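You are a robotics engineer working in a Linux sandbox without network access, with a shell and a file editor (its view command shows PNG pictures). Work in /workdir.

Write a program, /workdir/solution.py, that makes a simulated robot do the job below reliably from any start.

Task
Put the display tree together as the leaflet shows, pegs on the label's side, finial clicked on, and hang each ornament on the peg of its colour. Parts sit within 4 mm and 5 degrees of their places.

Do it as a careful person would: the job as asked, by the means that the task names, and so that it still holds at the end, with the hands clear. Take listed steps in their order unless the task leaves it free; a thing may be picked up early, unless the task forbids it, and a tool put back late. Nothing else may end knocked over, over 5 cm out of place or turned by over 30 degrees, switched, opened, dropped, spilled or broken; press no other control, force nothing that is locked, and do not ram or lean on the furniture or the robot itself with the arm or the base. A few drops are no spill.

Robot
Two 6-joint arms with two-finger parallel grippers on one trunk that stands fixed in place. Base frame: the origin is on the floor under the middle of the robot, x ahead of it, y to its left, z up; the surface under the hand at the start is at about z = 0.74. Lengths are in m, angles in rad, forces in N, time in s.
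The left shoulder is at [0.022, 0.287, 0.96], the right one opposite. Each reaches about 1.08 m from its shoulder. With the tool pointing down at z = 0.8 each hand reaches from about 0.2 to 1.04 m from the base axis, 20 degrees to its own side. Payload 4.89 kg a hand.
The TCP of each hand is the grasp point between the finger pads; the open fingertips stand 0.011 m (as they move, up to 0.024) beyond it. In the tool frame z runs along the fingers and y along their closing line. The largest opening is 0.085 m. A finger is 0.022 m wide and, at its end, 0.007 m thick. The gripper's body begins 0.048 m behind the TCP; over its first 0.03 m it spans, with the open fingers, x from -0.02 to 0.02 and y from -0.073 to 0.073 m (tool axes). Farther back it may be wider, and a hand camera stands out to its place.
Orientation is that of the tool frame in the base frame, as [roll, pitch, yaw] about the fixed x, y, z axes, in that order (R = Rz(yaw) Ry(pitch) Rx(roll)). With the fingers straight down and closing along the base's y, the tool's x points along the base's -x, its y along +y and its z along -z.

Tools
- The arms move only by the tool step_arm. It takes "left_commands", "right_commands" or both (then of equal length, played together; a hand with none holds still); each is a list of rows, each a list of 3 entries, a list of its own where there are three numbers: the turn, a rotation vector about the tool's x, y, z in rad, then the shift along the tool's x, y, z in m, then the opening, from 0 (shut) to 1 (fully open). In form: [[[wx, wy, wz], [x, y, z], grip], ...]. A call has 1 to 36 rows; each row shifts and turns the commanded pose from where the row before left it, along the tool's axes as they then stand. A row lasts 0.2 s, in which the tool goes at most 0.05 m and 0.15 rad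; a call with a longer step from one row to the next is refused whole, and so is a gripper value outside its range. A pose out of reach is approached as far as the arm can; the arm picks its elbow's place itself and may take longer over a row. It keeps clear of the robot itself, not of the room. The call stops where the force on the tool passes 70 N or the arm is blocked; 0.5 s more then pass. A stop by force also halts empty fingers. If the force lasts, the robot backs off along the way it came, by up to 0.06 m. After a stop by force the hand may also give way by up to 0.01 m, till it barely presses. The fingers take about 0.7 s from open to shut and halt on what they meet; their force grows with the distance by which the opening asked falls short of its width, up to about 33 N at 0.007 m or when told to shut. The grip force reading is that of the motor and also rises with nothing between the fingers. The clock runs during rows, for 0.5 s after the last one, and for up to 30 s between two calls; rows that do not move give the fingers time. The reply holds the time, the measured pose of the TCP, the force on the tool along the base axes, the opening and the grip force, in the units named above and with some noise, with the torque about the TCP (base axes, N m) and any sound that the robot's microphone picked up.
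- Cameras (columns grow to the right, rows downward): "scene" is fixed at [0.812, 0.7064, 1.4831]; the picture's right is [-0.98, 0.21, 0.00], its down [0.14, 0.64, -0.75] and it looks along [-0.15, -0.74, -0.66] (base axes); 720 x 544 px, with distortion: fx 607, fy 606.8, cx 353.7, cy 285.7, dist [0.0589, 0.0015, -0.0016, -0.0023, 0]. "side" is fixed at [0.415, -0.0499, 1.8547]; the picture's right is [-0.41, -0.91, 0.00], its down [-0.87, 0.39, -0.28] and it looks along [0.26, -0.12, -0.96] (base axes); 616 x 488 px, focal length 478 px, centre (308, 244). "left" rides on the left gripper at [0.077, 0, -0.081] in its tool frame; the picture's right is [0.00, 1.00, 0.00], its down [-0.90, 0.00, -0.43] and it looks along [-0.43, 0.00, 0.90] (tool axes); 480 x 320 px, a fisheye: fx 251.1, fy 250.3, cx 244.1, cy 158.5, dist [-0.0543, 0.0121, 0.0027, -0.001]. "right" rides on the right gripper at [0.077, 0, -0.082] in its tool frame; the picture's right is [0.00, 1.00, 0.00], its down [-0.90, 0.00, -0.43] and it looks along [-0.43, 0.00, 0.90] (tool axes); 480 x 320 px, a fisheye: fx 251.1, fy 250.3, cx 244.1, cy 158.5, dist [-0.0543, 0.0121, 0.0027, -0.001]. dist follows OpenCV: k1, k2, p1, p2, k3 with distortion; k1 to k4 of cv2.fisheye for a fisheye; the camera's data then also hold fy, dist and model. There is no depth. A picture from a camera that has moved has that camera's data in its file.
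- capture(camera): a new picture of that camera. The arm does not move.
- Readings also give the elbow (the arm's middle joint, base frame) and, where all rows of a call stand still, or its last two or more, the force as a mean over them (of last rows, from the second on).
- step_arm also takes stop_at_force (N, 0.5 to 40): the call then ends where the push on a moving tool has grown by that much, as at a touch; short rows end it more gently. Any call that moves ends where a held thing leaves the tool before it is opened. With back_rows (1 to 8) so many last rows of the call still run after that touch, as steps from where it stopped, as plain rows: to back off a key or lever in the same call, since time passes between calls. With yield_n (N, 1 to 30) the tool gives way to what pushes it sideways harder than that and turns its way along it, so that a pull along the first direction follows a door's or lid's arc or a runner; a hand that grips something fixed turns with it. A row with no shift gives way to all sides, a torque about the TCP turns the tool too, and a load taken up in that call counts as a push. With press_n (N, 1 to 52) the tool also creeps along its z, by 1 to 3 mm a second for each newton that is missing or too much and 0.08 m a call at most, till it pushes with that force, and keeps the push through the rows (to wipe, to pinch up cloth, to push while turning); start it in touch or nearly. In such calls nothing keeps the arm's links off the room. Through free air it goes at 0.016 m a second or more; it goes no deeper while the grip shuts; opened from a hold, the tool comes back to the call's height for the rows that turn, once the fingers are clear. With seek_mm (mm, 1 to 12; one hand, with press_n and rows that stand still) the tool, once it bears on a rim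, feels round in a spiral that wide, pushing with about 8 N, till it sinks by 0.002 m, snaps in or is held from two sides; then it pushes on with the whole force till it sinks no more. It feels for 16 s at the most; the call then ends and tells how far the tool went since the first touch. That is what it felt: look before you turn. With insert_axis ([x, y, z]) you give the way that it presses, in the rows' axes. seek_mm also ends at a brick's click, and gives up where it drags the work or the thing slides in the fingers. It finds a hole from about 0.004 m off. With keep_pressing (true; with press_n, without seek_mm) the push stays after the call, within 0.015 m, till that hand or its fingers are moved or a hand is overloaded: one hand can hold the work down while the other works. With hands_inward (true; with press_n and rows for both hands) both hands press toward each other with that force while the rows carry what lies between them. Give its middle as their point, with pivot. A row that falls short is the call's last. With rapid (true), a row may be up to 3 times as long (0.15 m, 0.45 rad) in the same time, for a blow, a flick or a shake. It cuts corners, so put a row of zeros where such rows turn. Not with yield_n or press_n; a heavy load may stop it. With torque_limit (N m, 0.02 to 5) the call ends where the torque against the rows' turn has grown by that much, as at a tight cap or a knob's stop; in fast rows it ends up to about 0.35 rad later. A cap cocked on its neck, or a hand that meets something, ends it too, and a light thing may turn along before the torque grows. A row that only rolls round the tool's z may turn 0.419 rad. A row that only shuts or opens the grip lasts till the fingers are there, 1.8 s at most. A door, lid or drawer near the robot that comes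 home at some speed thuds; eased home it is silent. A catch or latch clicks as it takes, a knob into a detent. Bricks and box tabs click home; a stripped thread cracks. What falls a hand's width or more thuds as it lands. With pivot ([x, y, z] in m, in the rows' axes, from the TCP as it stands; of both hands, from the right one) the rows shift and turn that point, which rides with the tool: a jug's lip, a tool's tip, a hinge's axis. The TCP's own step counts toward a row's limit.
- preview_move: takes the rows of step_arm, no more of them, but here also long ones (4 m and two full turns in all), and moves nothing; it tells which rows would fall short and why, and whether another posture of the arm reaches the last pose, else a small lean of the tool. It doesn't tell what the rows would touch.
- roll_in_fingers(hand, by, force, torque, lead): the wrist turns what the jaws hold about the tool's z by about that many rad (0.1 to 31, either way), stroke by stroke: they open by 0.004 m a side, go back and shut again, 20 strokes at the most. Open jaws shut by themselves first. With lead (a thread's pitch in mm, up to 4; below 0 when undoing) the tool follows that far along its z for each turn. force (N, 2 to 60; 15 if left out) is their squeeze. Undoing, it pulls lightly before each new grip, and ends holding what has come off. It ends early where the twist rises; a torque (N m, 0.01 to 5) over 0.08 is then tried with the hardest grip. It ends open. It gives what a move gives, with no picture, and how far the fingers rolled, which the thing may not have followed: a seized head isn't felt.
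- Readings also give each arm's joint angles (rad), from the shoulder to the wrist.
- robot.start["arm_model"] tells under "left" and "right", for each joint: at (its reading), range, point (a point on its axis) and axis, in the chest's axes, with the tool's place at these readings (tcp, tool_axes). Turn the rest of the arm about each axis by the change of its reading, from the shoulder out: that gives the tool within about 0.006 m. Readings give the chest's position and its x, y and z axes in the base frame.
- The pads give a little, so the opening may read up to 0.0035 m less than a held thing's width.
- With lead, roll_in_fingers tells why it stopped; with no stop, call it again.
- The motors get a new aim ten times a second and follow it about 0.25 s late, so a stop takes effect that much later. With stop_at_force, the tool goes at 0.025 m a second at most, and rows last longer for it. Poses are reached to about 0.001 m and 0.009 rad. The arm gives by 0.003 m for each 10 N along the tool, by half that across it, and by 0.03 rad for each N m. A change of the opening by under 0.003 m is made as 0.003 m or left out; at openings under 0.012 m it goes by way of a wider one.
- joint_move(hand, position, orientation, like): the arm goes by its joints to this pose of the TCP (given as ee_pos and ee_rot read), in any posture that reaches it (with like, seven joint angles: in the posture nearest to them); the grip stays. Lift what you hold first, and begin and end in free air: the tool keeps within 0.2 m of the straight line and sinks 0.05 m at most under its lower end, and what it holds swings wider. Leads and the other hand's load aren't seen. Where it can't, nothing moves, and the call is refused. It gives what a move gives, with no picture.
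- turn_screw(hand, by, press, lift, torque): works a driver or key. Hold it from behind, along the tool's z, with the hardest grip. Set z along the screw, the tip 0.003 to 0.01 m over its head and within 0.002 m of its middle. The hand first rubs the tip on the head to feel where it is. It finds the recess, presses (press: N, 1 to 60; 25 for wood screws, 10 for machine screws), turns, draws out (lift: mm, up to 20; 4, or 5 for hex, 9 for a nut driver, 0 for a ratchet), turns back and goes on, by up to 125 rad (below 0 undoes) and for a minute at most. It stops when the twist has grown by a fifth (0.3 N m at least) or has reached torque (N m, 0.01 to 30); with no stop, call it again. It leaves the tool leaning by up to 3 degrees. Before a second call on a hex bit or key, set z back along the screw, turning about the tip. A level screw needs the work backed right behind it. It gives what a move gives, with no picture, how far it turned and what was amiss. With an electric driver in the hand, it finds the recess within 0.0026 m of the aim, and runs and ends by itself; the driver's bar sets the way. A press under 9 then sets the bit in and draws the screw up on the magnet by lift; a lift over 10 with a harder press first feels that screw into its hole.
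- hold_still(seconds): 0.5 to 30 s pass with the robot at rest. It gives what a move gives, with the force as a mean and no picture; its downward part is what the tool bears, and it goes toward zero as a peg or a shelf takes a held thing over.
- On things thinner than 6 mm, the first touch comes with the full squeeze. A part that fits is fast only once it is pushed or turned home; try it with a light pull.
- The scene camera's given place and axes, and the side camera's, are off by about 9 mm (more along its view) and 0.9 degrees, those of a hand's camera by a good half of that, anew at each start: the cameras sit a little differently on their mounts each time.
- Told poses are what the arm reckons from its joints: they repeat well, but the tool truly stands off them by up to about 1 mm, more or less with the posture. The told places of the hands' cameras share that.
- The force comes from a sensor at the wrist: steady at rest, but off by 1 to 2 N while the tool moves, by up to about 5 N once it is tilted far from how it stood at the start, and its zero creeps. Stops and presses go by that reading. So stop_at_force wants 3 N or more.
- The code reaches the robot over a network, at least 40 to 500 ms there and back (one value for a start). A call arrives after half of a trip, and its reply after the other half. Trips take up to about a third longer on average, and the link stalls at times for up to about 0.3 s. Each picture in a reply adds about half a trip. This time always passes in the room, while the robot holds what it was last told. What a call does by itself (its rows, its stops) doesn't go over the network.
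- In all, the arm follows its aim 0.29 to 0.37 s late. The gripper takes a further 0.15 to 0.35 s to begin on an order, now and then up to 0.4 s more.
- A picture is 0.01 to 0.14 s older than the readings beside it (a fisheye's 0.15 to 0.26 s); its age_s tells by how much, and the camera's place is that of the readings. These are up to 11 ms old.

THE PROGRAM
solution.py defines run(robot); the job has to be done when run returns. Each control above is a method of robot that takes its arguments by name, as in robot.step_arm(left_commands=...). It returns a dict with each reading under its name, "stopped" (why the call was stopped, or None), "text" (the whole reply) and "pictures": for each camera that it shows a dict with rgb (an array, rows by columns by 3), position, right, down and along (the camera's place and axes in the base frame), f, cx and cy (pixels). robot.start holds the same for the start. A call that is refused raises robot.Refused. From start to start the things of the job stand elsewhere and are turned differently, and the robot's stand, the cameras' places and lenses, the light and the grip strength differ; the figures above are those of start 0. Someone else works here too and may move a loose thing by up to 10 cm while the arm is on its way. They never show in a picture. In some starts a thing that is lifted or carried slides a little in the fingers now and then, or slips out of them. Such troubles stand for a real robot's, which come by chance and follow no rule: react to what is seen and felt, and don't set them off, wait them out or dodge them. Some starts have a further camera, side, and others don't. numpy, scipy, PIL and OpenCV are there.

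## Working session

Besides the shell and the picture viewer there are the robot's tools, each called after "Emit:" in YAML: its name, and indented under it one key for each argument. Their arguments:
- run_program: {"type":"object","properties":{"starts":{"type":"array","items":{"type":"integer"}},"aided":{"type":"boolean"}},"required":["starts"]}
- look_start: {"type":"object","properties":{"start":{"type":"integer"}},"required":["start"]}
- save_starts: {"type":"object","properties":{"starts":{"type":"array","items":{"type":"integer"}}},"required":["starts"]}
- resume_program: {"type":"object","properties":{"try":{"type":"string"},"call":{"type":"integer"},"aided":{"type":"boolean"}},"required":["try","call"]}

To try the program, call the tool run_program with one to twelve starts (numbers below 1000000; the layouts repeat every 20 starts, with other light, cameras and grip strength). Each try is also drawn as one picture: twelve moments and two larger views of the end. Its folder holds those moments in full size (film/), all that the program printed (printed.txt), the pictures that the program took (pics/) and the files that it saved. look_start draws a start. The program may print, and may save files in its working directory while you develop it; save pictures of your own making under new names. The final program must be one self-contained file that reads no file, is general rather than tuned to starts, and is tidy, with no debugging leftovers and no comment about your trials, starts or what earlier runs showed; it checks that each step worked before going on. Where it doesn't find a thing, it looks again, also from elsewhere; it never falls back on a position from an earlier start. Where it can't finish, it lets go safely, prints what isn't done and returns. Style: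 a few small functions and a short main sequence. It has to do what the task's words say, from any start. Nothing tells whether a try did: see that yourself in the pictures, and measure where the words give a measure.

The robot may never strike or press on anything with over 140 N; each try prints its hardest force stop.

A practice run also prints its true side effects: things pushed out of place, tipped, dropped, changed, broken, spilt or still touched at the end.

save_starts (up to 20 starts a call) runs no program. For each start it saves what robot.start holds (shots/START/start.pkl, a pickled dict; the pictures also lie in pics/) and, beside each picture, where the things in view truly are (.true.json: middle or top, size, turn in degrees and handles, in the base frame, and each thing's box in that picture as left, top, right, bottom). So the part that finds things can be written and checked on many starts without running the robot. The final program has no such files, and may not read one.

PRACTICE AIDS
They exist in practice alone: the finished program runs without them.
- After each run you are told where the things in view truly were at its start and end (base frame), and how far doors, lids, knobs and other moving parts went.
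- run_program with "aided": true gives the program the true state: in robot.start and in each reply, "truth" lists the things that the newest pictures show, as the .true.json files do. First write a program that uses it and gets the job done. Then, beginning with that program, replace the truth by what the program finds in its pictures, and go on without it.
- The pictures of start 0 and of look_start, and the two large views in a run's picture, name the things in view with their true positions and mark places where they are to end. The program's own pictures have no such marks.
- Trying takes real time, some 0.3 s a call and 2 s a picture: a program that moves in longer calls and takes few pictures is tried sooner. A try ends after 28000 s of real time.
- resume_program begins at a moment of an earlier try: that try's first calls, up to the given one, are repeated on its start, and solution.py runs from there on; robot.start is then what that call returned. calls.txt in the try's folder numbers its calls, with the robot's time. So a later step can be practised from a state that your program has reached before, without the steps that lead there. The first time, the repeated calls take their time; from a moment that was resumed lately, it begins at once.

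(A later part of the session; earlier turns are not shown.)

```bash
cd /workdir; ls; ls dev runs; cat build.sh; cat src/p1.py
```

```text
build.sh
dev
pics
runs
shots
solution.py
src
start0
view
dev:
base.py
cal0.py
cal1.pkl
cam.py
cams.pkl
exp.py
exp_arm.py
exp_follow.py
exp_orn.py
exp_short.py
geo.py
geo2.pkl
geo2.py
hooks.py
kin.py
mont.py
mounts.pkl
off.py
overview.py
show.py
t_cal.py
t_fing.py
t_pad.py
t_plan.py
t_spot.py
tab.py
vis.py
win.py

runs:
002_start1
003_start1
004_start1
005_start1
006_start1
007_start1
008_start1
009_start1
010_start1
011_start20
011_start21
011_start22
011_start23
011_start24
011_start25
011_start26
011_start27
011_start28
011_start29
012_start1
013_start1
014_start1
015_start1
#!/bin/bash
cd /workdir; cat "$@" > solution.py; python3 -c "import ast;ast.parse(open('/workdir/solution.py').read())" && wc -l solution.py
"""Builds the display tree and hangs its ornaments.

Poses are 4 x 4 matrices in metres, turns are in degrees, outlines of parts in millimetres.
"""
import itertools

import cv2
import numpy as np
from scipy import fft
from scipy.ndimage import distance_transform_edt, gaussian_filter
from scipy.sparse import coo_matrix
from scipy.sparse.csgraph import dijkstra
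from scipy.spatial.transform import Rotation

MM = 1e-3
TABLE = 0.74
OPEN = 0.085
X, Y, Z = np.eye(3)
inv = np.linalg.inv
norm = np.linalg.norm


# ---------------------------------------------------------------- poses

def pose(place=(0, 0, 0), axes=np.eye(3)):
    T = np.eye(4)
    T[:3, :3], T[:3, 3] = axes, place
    return T


def shift(x=0., y=0., z=0.):
    return pose((x, y, z))


def turn(axis, degrees):
    return pose(axes=Rotation.from_rotvec(np.radians(degrees) * axis).as_matrix())


def twist(v):
    return pose(v[:3], Rotation.from_rotvec(v[3:]).as_matrix())


def untwist(T):
    return np.r_[T[:3, 3], Rotation.from_matrix(T[:3, :3]).as_rotvec()]


def carry(T, points):
    return np.asarray(points) @ T[:3, :3].T + T[:3, 3]


def unit(v):
    return v / (norm(v, axis=-1, keepdims=True) + 1e-12)


def heading(T):
    return np.degrees(np.arctan2(T[1, 0], T[0, 0]))


def wrap(degrees):
    return (degrees + 180) % 360 - 180


def corners(low, high):
    return np.array(list(itertools.product(*zip(low, high))), float)


# ---------------------------------------------------------------- outlines: rows of point and direction

def line(a, b, gap=3.):
    a, b = np.array(a, float), np.array(b, float)
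    n = max(2, round(norm(b - a) / gap))
    return np.hstack([a + (b - a) * (np.arange(n)[:, None] + 0.5) / n, np.tile(unit(b - a), (n, 1))])


def circle(centre, r, n=16, u=X, v=Y):
    a = np.arange(n)[:, None] * 2 * np.pi / n
    return np.hstack([centre + r * (np.cos(a) * u + np.sin(a) * v), np.cos(a) * v - np.sin(a) * u])


def frame(x, y, cut, gap):
    return np.vstack([line((s * (x - cut), s * y, 0), (s * (cut - x), s * y, 0), gap) for s in (1, -1)] +
                     [line((s * x, s * (cut - y), 0), (s * x, s * (y - cut), 0), gap) for s in (1, -1)])


def rosette(radius, r, start):
    return np.vstack([circle(radius * turn(Z, start + 45 * k)[:3, 0], r, 8) for k in range(8)])


def tube(spine, r, eye):
    side = r * unit(np.cross(spine[:, 3:], spine[:, :3] - eye))
    return np.vstack([np.hstack([spine[:, :3] + s * side, spine[:, 3:]]) for s in (1, -1)])


def block(low, high, eye):
    """The edges of a box that stand against what is behind it."""
    edges = []
    for a, b in itertools.combinations(corners(low, high), 2):
        facing = np.where(a == high, eye > a, eye < a)
        if (a == b).sum() == 2 and facing[a == b].sum() == 1:
            edges.append(line(a + unit(b - a), b - unit(b - a), np.sqrt(norm(b - a)) / 3))
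    return np.vstack(edges)


def foot_outline(eye):
    return np.vstack([frame(85, 60, 10, 3), rosette(41.5, 7.4, 22.5), rosette(41.5, 3.05, 22.5),
                      rosette(25.5, 2.45, 0), rosette(51.1, 1.9, 0)])


def mast_outline(eye):
    """From its thick end along x."""
    steps = [block((a, -h, -h), (b, h, h), eye) for a, b, h in ((0, 105, 10), (105, 197, 7.8), (197, 213, 5.6))]
    return np.vstack(steps + [tube(line((214, 0, 0), (222, 0, 0), 2), 3.75, eye)])


def peg(x):
    """A peg's root in its arm's frame; it points along its own -y."""
    return shift(x * MM, -0.014, -0.008) @ turn(X, -5.2)


def arm_outline(half, hole, pegs):
    """From the top of the hole, with the pegs toward -y."""
    dots = [circle(x * X, 6.25) for p in pegs for x in ([p] if p else [-16, 16])]
    dots += [circle((p + d) * X, 3.05, 8) for p in pegs if p for d in (-11.6, 11.6)]
    top = np.vstack(dots + [frame(hole, hole, 1, 1.5), frame(half, 14, 3, 5)])
    front = np.vstack([circle((p, -14, -8), 6.25, v=Z) for p in pegs] + [line((3 - half, -14, -16), (half - 3, -14, -16), 5)])
    spines = np.vstack([line(*carry(peg(p), [-0.005 * Y, -0.025 * Y]) / MM) for p in pegs])
    return lambda eye: np.vstack([top] * int(eye[2] > 10) + [front] * int(eye[1] < -50) + [tube(spines, 2.25, eye)])


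def ornament_outline(eye):
    """From the middle of the face, with the ring toward x."""
    return np.vstack([circle(0 * X, 24, 64), tube(circle(RING / MM, 7.85, 20), 2.1, eye)])


def finial_outline(eye):
    """From the middle of the ball."""
    u = unit(np.cross(eye, Y + 0.3 * X))
    ball, base = circle(0 * X, 14.3, 48, u, np.cross(unit(eye), u)), circle(-17.2 * Z, 13.2, 32)
    shows = norm(np.cross(base[:, :3], unit(eye)), axis=1) > 16
    return np.vstack([ball[ball[:, 2] > -5], base[shows & (base[:, :2] @ eye[:2] > 0)]])


def tray_outline(x, y):
    return lambda eye: np.vstack([frame(x, y, 8, 4), frame(x - 6, y - 6, 4, 4)])


def fingers_outline(eye):
    """The pads of the open fingers, in the tool frame."""
    ends = (((-10.5, 42.6, -23), (-10.5, 42.6, 8)), ((-8, 42.6, 11.2), (8, 42.6, 11.2)), ((-8, 42.6, -26.1), (6, 42.6, -26.1)),
            ((11, 44.2, -23), (11, 44.2, 7)), ((11, 49.5, -23), (11, 49.5, 2)),
            ((11, 44.5, 8.4), (11, 48.5, 8.4)), ((11, 45, -25.8), (11, 49, -25.8)))
    pad = np.vstack([line(a, b, 1) for a, b in ends])
    return np.vstack([pad, pad * [1, -1, 1, 1, -1, 1]])


def leaflet_outline(eye):
    """From the middle of the lower edge; the sheet leans toward y."""
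    sides = [line((x, 0, 0), (x, 30, 60)) for x in (-210, 210)]
    return np.vstack(sides + [line((-210, 0, 0), (210, 0, 0), 5)])


def slab(low, high, gap=6.):
    """Points that fill a box."""
    lines = [np.linspace(a, b, int(np.ceil((b - a) / gap)) + 1) for a, b in zip(low, high)]
    return np.array(list(itertools.product(*lines)))


class Thing:
    """A thing's looks and shape, its pose as last seen, and whether it is on the tree.

    Its origin lies `rest` mm over the table; its paint shows at the points `on` and not at the points `off`.
    `body` is its points for keeping clear of it, `turns` the headings to try for it, `width` its width in the fingers.
    """

    def __init__(self, name, outline, rest=0, paint=None, on=None, off=None, body=(), turns=(0,), width=0):
        self.name, self.outline, self.rest, self.paint = name, outline, rest * MM, paint
        self.patches = [(rows[:, :3] * MM, sign / len(rows)) for sign, rows in ((1, on), (-1, off)) if rows is not None]
        self.body = np.vstack([np.zeros((0, 3))] + [rows[:, :3] for rows in body]) * MM
        self.turns, self.width, self.pose, self.mounted = turns, width * MM, None, False

    def edges(self, T, eye):
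        rows = self.outline(carry(inv(T), eye) / MM)
        return rows[:, :3] * MM, rows[:, 3:]


RING = np.array([33, 0, -4.5]) * MM
PEGS = {'long arm': dict(green=129, yellow=43, orange=-43, red=-129), 'short arm': dict(pink=86, purple=0, blue=-86)}
HUES = dict(green=122, yellow=50, orange=25, red=358, pink=328, purple=274, blue=224)


def make_things():
    """A paint is a hue, its spread, a range of saturation and a range of brightness."""
    bright, middle, all_round, across = (0.3, 9), np.zeros(3), range(0, 360, 3), range(-110, -69, 2)
    wood, brown, black = (40, 14, (0.22, 0.6), bright), (22, 16, (0.22, 0.8), (-1, 0.8)), (0, 999, (-1, 9), (-1, 0.5))
    gold, white = (46, 10, (0.48, 9), bright), (0, 999, (-1, 0.24), (0.6, 9))
    paints = {name: (hue, 13 if hue < 60 or hue > 340 else 24, (0.45 if hue < 60 else 0.22, 9), bright) for name, hue in HUES.items()}
    mast_ends = np.vstack([line(3 * X, 20 * X), line(195 * X, 212 * X)])
    round_mast = np.vstack([circle(-10 * X, 3), circle(232 * X, 3), circle((100, 20, 0), 3), circle((100, -20, 0), 3)])
    things = [
        Thing('foot', foot_outline, 30, black, frame(72, 52, 0, 3), None, [slab((-85, -60, 0), (85, 60, 0))], range(0, 180, 5)),
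        Thing('mast', mast_outline, 15, brown, mast_ends, round_mast, [slab((0, -10, -10), (223, 10, 10), 10)], all_round, 20),
        Thing('finial', finial_outline, 19, gold, circle(middle, 9), circle(middle, 21),
              [circle(middle, 14), circle(10 * Z, 10), circle(14 * Z, 3), circle(-17 * Z, 13)], [0], 28),
        Thing('leaflet', leaflet_outline, 0, white, line((-210, 10, 20), (210, 10, 20)), line((-210, -15, 0), (210, -15, 0)),
              [carry(turn(X, -27), slab((-210, 0, 0), (210, 0, 300), 12))], across)]
    for name, half, hole, colour, dot in (('long arm', 150, 8, 'orange', -43), ('short arm', 107, 5.8, 'purple', 16)):
        body = [slab((-half, -14, 0), (half, 14, 0))] + [slab((x, -46, -4), (x, -14, -4)) for x in PEGS[name].values()]
        outline = arm_outline(half, hole, PEGS[name].values())
        things.append(Thing(name, outline, 21, paints[colour], circle(dot * X, 3), None, body, all_round, 28))
    for name, half in (('stick tray', 120), ('ornament tray', 110)):
        rim = [frame(165, half, 0, 4), frame(159, half - 6, 0, 4)]
        things.append(Thing(name, tray_outline(165, half), 9, wood, frame(162, half - 3, 0, 4), frame(153, half - 12, 0, 4), rim, across))
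    for name, paint in paints.items():
        body = [circle(middle, r, 2 * r) for r in (24, 16, 6)] + [circle(RING / MM, 10)]
        things.append(Thing(name, ornament_outline, 12, paint, circle(middle, 21.5, 48), None, body, range(0, 360, 10), 48))
    return {thing.name: thing for thing in things}


# ---------------------------------------------------------------- seeing

def sample(image, uv):
    uv = uv.astype(np.float32)
    return cv2.remap(image, uv[..., 0], uv[..., 1], cv2.INTER_LINEAR)


def fingertip(width):
    """How far the fingertips stand beyond the TCP."""
    return np.interp(width, [0.019, 0.028, 0.047, 0.064, 0.085], [0.0245, 0.0239, 0.0216, 0.0182, 0.0111])


class View:
    """A picture of a hand's fisheye camera; `clear` marks the pixels that the fingers leave free."""

    def __init__(self, picture, tool, width, camera):
        self.pose, self.lens = tool @ camera, picture
        self.rgb = cv2.GaussianBlur(picture['rgb'].astype(np.float32) / 255, (0, 0), 0.6)
        self.lab = cv2.cvtColor(self.rgb, cv2.COLOR_RGB2Lab)
        self.clear = np.zeros(self.rgb.shape[:2], np.uint8)
        cv2.circle(self.clear, (round(picture['cx']), round(picture['cy'])), 240, 1, -1)
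        self.clear[:4], self.clear[-4:], self.clear[:, :4], self.clear[:, -4:] = 0, 0, 0, 0
        tip, gap = fingertip(width), width / 2 - 0.0005
        pad = corners((-0.012, gap, tip - 0.04), (0.012, gap + 0.009, tip + 0.001))
        link = corners((-0.014, gap + 0.004, tip - 0.055), (0.014, gap + 0.024, tip - 0.02))
        knuckle = np.vstack([link - 0.012 * Z, corners((-0.02, 0.01, -0.075), (0.02, 0.068, -0.055))])
        for part, side in itertools.product((pad, link, knuckle), (1, -1)):
            hull = cv2.convexHull(np.round(self.pixels(carry(tool, part * [1, side, 1]))).astype(np.int32))
            cv2.fillConvexPoly(self.clear, hull, 0)

    def project(self, q):
        lens, r = self.lens, np.hypot(q[..., 0], q[..., 1]) + 1e-12
        a = np.minimum(np.arctan2(r, q[..., 2]), 1.4)
        s = a * np.polyval(list(lens['dist'])[::-1] + [1], a * a) / r
        return np.stack([lens['cx'] + lens['f'] * s * q[..., 0], lens['cy'] + lens['fy'] * s * q[..., 1]], -1)

    def pixels(self, points):
        return self.project(carry(inv(self.pose), points))

    def shows(self, uv):
        return sample(self.clear, uv[None])[0] > 0


def nearest_edges(view, uv, normal, reach):
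    """How far along each normal the likeliest edge lies, and how plain it is."""
    s = np.arange(-reach - 1, reach + 1.1, 0.5)
    path, along = uv[:, None] + s[:, None] * normal[:, None], normal[:, None, ::-1] * [1, -1]
    profile = sum(sample(view.lab, path + k * along) for k in (-1, 0, 1)) / 3
    slope, s = norm(profile[:, 2:] - profile[:, :-2], axis=-1), s[1:-1]
    peak = (slope[:, 1:-1] >= slope[:, :-2]) & (slope[:, 1:-1] > slope[:, 2:])
    k = 1 + np.argmax(peak * np.sqrt(slope[:, 1:-1]) * np.exp(-0.5 * (s[1:-1] / reach) ** 2), 1)
    a, b, c = (slope[np.arange(len(k)), k + d] for d in (-1, 0, 1))
    offset = s[k] + np.clip(0.25 * (a - c) / np.minimum(a - 2 * b + c, -1e-6), -0.5, 0.5)
    return offset, peak.any(1) * np.clip(b / 4, 0, 1) ** 2


def edge_terms(view, thing, T, sigma, reach):
    points, directions = thing.edges(T, view.pose[:3, 3])
    uv = view.pixels(carry(T, points))
    normal = unit(view.pixels(carry(T, points + 1e-4 * directions)) - uv)[:, ::-1] * [1, -1]
    slopes = [((view.pixels(carry(T @ twist(d), points)) - uv) * normal).sum(1) * 1e3 for d in np.diag(sigma) * 1e-3]
    return np.column_stack(slopes + [*nearest_edges(view, uv, normal, reach)])[view.shows(uv)]


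def fit(views, thing, T, doubt):
    """Fits the outline to the edges near T, whose doubt is in mm and degrees along its own axes.

    Returns the pose and the share of the outline that lies on edges.
    """
    sigma, x = np.r_[np.multiply(doubt[:3], MM), np.radians(doubt[3:])], np.zeros(6)
    for reach in (4, 3, 3, 2, 2, 1.5):
        terms = np.vstack([edge_terms(view, thing, T @ twist(x * sigma), sigma, reach) for view in views])
        J, offset, plain, d = terms[:, :6], terms[:, 6], terms[:, 7], np.zeros(6)
        for _ in range(6):
            weight = plain / (1 + ((offset - J @ d) / (0.25 * reach)) ** 2) ** 2
            d = np.linalg.solve(J.T @ (J * weight[:, None]) + np.eye(6), J.T @ (weight * offset) - x)
        x = x + d
    return T @ twist(x * sigma), plain @ (np.abs(offset - J @ d) < 0.8) / max(len(plain), 40)


def refit(view, thing, T, doubt):
    """The best of several fits that begin round T."""
    steps = np.diag(np.r_[np.multiply(doubt[:3], MM), np.radians(doubt[3:])])[np.greater_equal(doubt, 3)]
    return max((fit([view], thing, T @ twist(v), doubt) for v in [np.zeros(6), *steps, *-steps]), key=lambda found: found[1])


def likeness(view, paint):
    hue, spread, saturation, brightness = paint
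    h, s, v = np.moveaxis(cv2.cvtColor(view.rgb, cv2.COLOR_RGB2HSV), -1, 0)
    v = v / np.percentile(v[view.clear > 0], 75)
    within = [np.clip(np.minimum(c - low, high - c) / 0.1 + 0.5, 0, 1) for c, (low, high) in ((s, saturation), (v, brightness))]
    return (np.exp(-0.5 * (wrap(h - hue) / spread) ** 4) * within[0] * within[1] * view.clear).astype(np.float32)


def edge_field(lab, faint):
    """For each pixel, the plainness of its edge and twice the angle of its normal, as a complex number."""
    g = np.gradient(lab, axis=0) + 1j * np.gradient(lab, axis=1)
    return ((g * g).sum(-1) / ((np.abs(g) ** 2).sum(-1) + faint)).astype(np.complex64)


def spot(view, thing, T, span, turns, cell=2 * MM):
    """Searches T's plane within span for the thing's outline and paint. Returns the best pose and its score."""
    eye = carry(inv(T), view.pose[:3, 3])
    n = fft.next_fast_len(int(2 * (span + norm(thing.edges(T, view.pose[:3, 3])[0], axis=1).max()) / cell) + 16)
    grid = np.dstack([*(np.mgrid[:n, :n] - n // 2) * cell, np.zeros((n, n))])
    uv = view.pixels(carry(T, grid))
    clear, lab = cv2.erode(sample(view.clear, uv), np.ones((3, 3))), sample(view.lab, uv)
    edges = edge_field(lab, 6) * clear
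    edges = fft.fft2(gaussian_filter(edges, 0.7) - gaussian_filter(edges, 4))
    painted = fft.fft2(sample(likeness(view, thing.paint), uv))

    def flat(points):
        return (eye + (points - eye) * eye[2] / (eye[2] - points[:, 2:]))[:, :2] @ [1, 1j] / cell

    def match(image, where, weights):
        kernel, at = np.zeros((n, n), np.complex64), np.round(where)
        np.add.at(kernel, (at.real.astype(int) % n, at.imag.astype(int) % n), weights)
        return fft.ifft2(image * fft.fft2(kernel).conj()).real

    best, allowed = (T, 0), (np.abs(grid) <= span).all(-1)
    for spin in (turn(Z, degrees) for degrees in turns):
        points, directions = (carry(spin, rows) for rows in thing.edges(T @ spin, view.pose[:3, 3]))
        along = np.exp(2j * np.angle(flat(points + 1e-4 * directions) - flat(points)))
        paint = sum(match(painted, flat(carry(spin, patch)), weight) for patch, weight in thing.patches)
        score = match(edges, flat(points), -along / len(points)) * np.clip(paint / 0.6, 0, 1) * allowed
        k = np.unravel_index(score.argmax(), score.shape)
        if score[k] > best[1]:
            best = T @ shift(*grid[k]) @ spin, score[k]
    return best


def find_camera(pictures, tool):
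    """The camera's pose in the tool frame, from where it sees the open fingers; `tool` goes with the last picture."""
    axes = Rotation.from_matrix(np.column_stack([pictures[-1][axis] for axis in ('right', 'down', 'along')]))
    told = inv(tool) @ pose(pictures[-1]['position'], axes.as_matrix())
    views = [View(picture, np.eye(4), OPEN, told) for picture in pictures]
    for view in views:
        view.clear[:] = 1
    fingers = Thing('fingers', fingers_outline)
    points, directions = (rows[::3] for rows in fingers.edges(np.eye(4), told[:3, 3]))
    offsets = np.mgrid[-18:19:1.5, -15:16:1.5, -18:19:1.5].reshape(3, -1).T * MM
    along = (view.pixels(points + 1e-4 * directions) - view.pixels(points)) @ [1j, 1]
    edges, uv = gaussian_filter(sum(edge_field(view.lab, 1) for view in views), 1.5), view.pixels(points + offsets[:, None])
    score = ((sample(edges.real, uv) + 1j * sample(edges.imag, uv)) @ -np.exp(-2j * np.angle(along))).real
    fits = [fit(views, fingers, pose(offset), (2, 2, 2, 0.3, 0.3, 0.3)) for offset in offsets[np.argsort(-score)[:6]]]
    return inv(max(fits, key=lambda found: found[1])[0]) @ told
```

```bash
cd /workdir; cat src/p2.py; cat dev/hooks.py
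```

```text
# ---------------------------------------------------------------- moving

class Missed(Exception):
    """A step has not worked."""


def need(condition, complaint):
    if not condition:
        raise Missed(complaint)


def hand_at(point, bearing=0., tilt=0., spin=0.):
    """The tool pose that leans by `tilt` from straight down toward `bearing`; with no spin its camera trails."""
    return shift(*point) @ turn(Z, bearing) @ turn(Y, 180 - tilt) @ turn(Z, spin)


def apart(A, B):
    """The distance and the angle between two poses."""
    v = untwist(inv(A) @ B)
    return norm(v[:3]), np.degrees(norm(v[3:]))


def near(A, B, distance, degrees):
    return np.all(np.less(apart(A, B), (distance, degrees)))


def at_height(T, z):
    return shift(z=z - T[2, 3]) @ T


class Hand:
    """One arm: `at` is its measured pose, `aim` the commanded one, `hold` the held thing's pose in the tool frame."""

    def __init__(self, robot, name):
        self.robot, self.name, self.side = robot, name, 1 if name == 'left' else -1
        self.read(robot.start)
        self.aim, self.grip, self.fence = self.at, 1., -1.
        self.camera = self.held = self.hold = None

    def read(self, reply):
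        self.at = pose(reply[self.name + '_ee_pos'], Rotation.from_euler('xyz', reply[self.name + '_ee_rot']).as_matrix())
        self.width, self.force = reply[self.name + '_gripper_width'], np.array(reply[self.name + '_wrist_force'])
        self.reply = reply

    def wrist(self, T):
        """The last joint's angle for a tool pose, and how far the arm has to stretch for it."""
        centre = carry(T, -0.242 * Z) - [0.06, 0.42 * self.side, 0.96]
        swing = np.arctan2(centre[1], centre[0]) + self.side * np.arcsin(0.134 / np.hypot(*centre[:2]))
        normal = np.array([-np.sin(swing), np.cos(swing), 0])
        cross = unit(np.cross(T[:3, 2], normal))
        roll = np.degrees(np.arctan2(-cross @ T[:3, 1], -cross @ T[:3, 0]))
        return roll, norm(centre - 0.1 * cross + self.side * 0.134 * normal)

    def reaches(self, T):
        roll, stretch = self.wrist(T)
        return abs(roll) < 170 and stretch < 0.805 and carry(T, -0.242 * Z)[1] > self.fence

    def rolled(self, place, z, like):
        """The tool pose at a place and along z that has the last joint at the angle `like`."""
        x = unit(np.cross(Y, z))
        T = pose(place, np.column_stack([x, np.cross(unit(z), x), unit(z)]))
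        return T @ turn(Z, self.wrist(T)[0] - like)

    def move(self, *goals, step=0.04, rest=2, **options):
        """Goes straight through the goals, at most `step` a row. Returns whether nothing stopped it."""
        path = [self.aim]
        for goal in goals:
            start, (distance, angle) = path[-1], apart(path[-1], goal)
            n = int(1 + max(distance / step, angle / 8))
            spin, way = untwist(inv(start) @ goal) * [0, 0, 0, 1, 1, 1], goal[:3, 3] - start[:3, 3]
            path += [pose(way * s) @ start @ twist(spin * s) for s in np.arange(1, n + 1) / n]
        for first in range(1, max(len(path), 2), 36 - rest):
            leg = [self.aim] + path[first:first + 36 - rest]
            leg += leg[-1:] * rest
            steps = [untwist(inv(a) @ b) for a, b in zip(leg, leg[1:])]
            rows = [[v[3:].tolist(), v[:3].tolist(), self.grip] for v in steps]
            self.read(self.robot.step_arm(**{self.name + '_commands': rows}, **options))
            self.aim = leg[-1] if near(leg[-1], self.at, 2.5 * MM, 1.2) and not self.reply['stopped'] else self.at
            if self.reply['stopped']:
                return False
        return True

    def go(self, *goals):
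        """Goes through free air by way of the goals, keeping the last joint within its range."""
        path = [self.aim]
        for goal in goals:
            a, b = (np.r_[T[:3, 3], T[:3, 2], self.wrist(T)[0]] for T in (path[-1], goal))
            n = int(1 + max(norm((b - a)[:3]) / 0.035, (60 * norm((b - a)[3:6]) + abs(b - a)[6]) / 7))
            path += [self.rolled(v[:3], v[3:6], v[6]) for v in np.linspace(a, b, n + 1)[1:]]
        went = self.move(*path[1:])
        if went and not near(self.at, goal, 2.5 * MM, 1.2):
            went = self.move(goal)
        need(went and near(self.at, goal, 5 * MM, 3), 'the %s hand did not get through' % self.name)

    def fly(self, goal, height):
        """Rises, crosses over at the height or above, and comes down."""
        over = [at_height(T, max(height, T[2, 3])) for T in (self.aim, goal)]
        self.go(*over, goal)

    def settle(self, goal):
        """Makes a short move as exactly as the arm can."""
        for _ in range(4):
            self.move(goal, step=0.01, rest=1)
            if apart(self.at, goal)[0] < 0.7 * MM:
                break
            self.aim = pose(self.at[:3, 3], self.aim[:3, :3])

    def touch(self, goal, force=5, step=4 * MM):
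        """Goes to the goal unless it meets something. Returns whether it got there."""
        return self.move(goal, step=step, stop_at_force=force)

    def fingers(self, width):
        self.grip = float(width / OPEN)
        self.move(rest=6)

    def picture(self):
        return self.robot.capture(camera=self.name)['pictures'][self.name]

    def look(self):
        return View(self.picture(), self.at, self.width, self.camera)


def obstacles(things, *skip):
    return np.vstack([carry(thing.pose, thing.body) for thing in things.values() if thing.pose is not None and thing not in skip])


def room(points, T, width):
    """The least distance from the hand at T, with its fingers that far apart, to the points."""
    p, gap, tip = carry(inv(T), points) / MM, width / 2 / MM, fingertip(width) / MM
    p[:, 1] = np.abs(p[:, 1])
    boxes = np.array([((-11, gap - 4, tip - 37), (11, gap + 8, tip)), ((-14, gap, tip - 67), (14, gap + 24, tip - 20)),
                      ((-20, 0, -78), (20, 68, -45)), ((-55, 0, -200), (38, 45, -75)), ((38, 0, -115), (102, 25, -70)),
                      ((-60, 0, -310), (60, 60, -170))])
    beyond = np.maximum(boxes[:, 0] - p[:, None], p[:, None] - boxes[:, 1])
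    return (norm(np.maximum(beyond, 0), axis=-1) + np.minimum(beyond.max(-1), 0)).min() * MM


import pickle, time
LOG = open('log.txt', 'w')
TRUTH, COUNT = {}, [0]
def log(*a): print(*a, file=LOG, flush=True)
def fmt(T): return "[%.1f %.1f %.1f|%.1f %.1f %.1f]" % (*T[:3, 3]*1e3, *Rotation.from_matrix(T[:3, :3]).as_euler('ZYX', degrees=True))
def rel(A, B):
    v = untwist(inv(A)@B); return "(%.1f %.1f %.1f|%.1f %.1f %.1f)" % (*v[:3]*1e3, *np.degrees(v[3:]))
def true(name):
    key = {'foot': 'tree foot', 'mast': 'stepped mast', 'long arm': 'long peg arm', 'short arm': 'short peg arm', 'finial': 'gold finial'}.get(name, name if 'tray' in name or name == 'leaflet' else name+' ornament')
    t = TRUTH.get(key)
    return '' if t is None else 'TRUE %s yaw %s tilt %s z %s' % (t['centre'], t.get('yaw'), t.get('tilt'), t.get('foot_top_z'))
_move, _look, _fit, _spot, _step = Hand.move, Hand.look, fit, spot, [0]
def move(self, *goals, **kw):
    ok = _move(self, *goals, **kw); r = self.reply
    extra = [l[:150] for l in r['text'].split('\n') if not l.startswith(('left_', 'right_', 'chest', 'time', 'truth')) and 'joints allow' not in l]
    log('%5.0f %s' % (r['time'], self.name[0]), fmt(self.at), 'off', rel(goals[-1], self.at) if goals else '', 'F', self.force.tolist(), 'w %.1f' % (self.width*1e3), 'roll %.0f' % np.degrees(r[self.name+'_joint angles'][-1]), *extra)
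    return ok
def picture(self):
    r = self.robot.capture(camera=self.name); TRUTH.clear(); TRUTH.update({t['name']: t for t in r.get('truth', [])})
    COUNT[0] += 1; p = dict(r['pictures'][self.name]); p['n'] = COUNT[0]
    pickle.dump(dict(picture=p, tool=self.at, width=self.width, camera=self.camera, truth=dict(TRUTH), hand=self.name), open('v%03d.pkl' % COUNT[0], 'wb'))
    return p
FITS, QUIET, _refit = [], [], refit
def refit(view, thing, T, doubt):
    QUIET.append(1); P, q = _refit(view, thing, T, doubt); QUIET.pop()
    return noted([view], thing, T, doubt, P, q)
def fit(views, thing, T, doubt): return noted(views, thing, T, doubt, *_fit(views, thing, T, doubt))
def noted(views, thing, T, doubt, P, q):
    if thing.name != 'fingers' and not QUIET:
        n = views[-1].lens['n']; FITS.append((n, thing.name, T, P, q, doubt)); pickle.dump(FITS, open('fits.pkl', 'wb'))
        log('      fit v%d' % n, thing.name, fmt(P), 'moved', rel(T, P), 'q %.2f' % q, true(thing.name) if n == COUNT[0] else '')
    return P, q
def spot(view, thing, T, *a, **k):
    P, s = _spot(view, thing, T, *a, **k)
    if s > 0.1: log('      spot v%d' % view.lens['n'], thing.name, fmt(P), 's %.2f' % s)
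    return P, s
Hand.move, Hand.picture = move, picture
_attempt, _need = attempt, need
def attempt(step, hand, other, things, *more):
    log('==', step.__name__, *[t.name for t in more]); ok = _attempt(step, hand, other, things, *more)
    pickle.dump({k: t.pose for k, t in things.items()}, open('poses_%s.pkl' % step.__name__, 'wb')); return ok
def need(condition, complaint):
    if not condition: log('!!', complaint)
    _need(condition, complaint)
```

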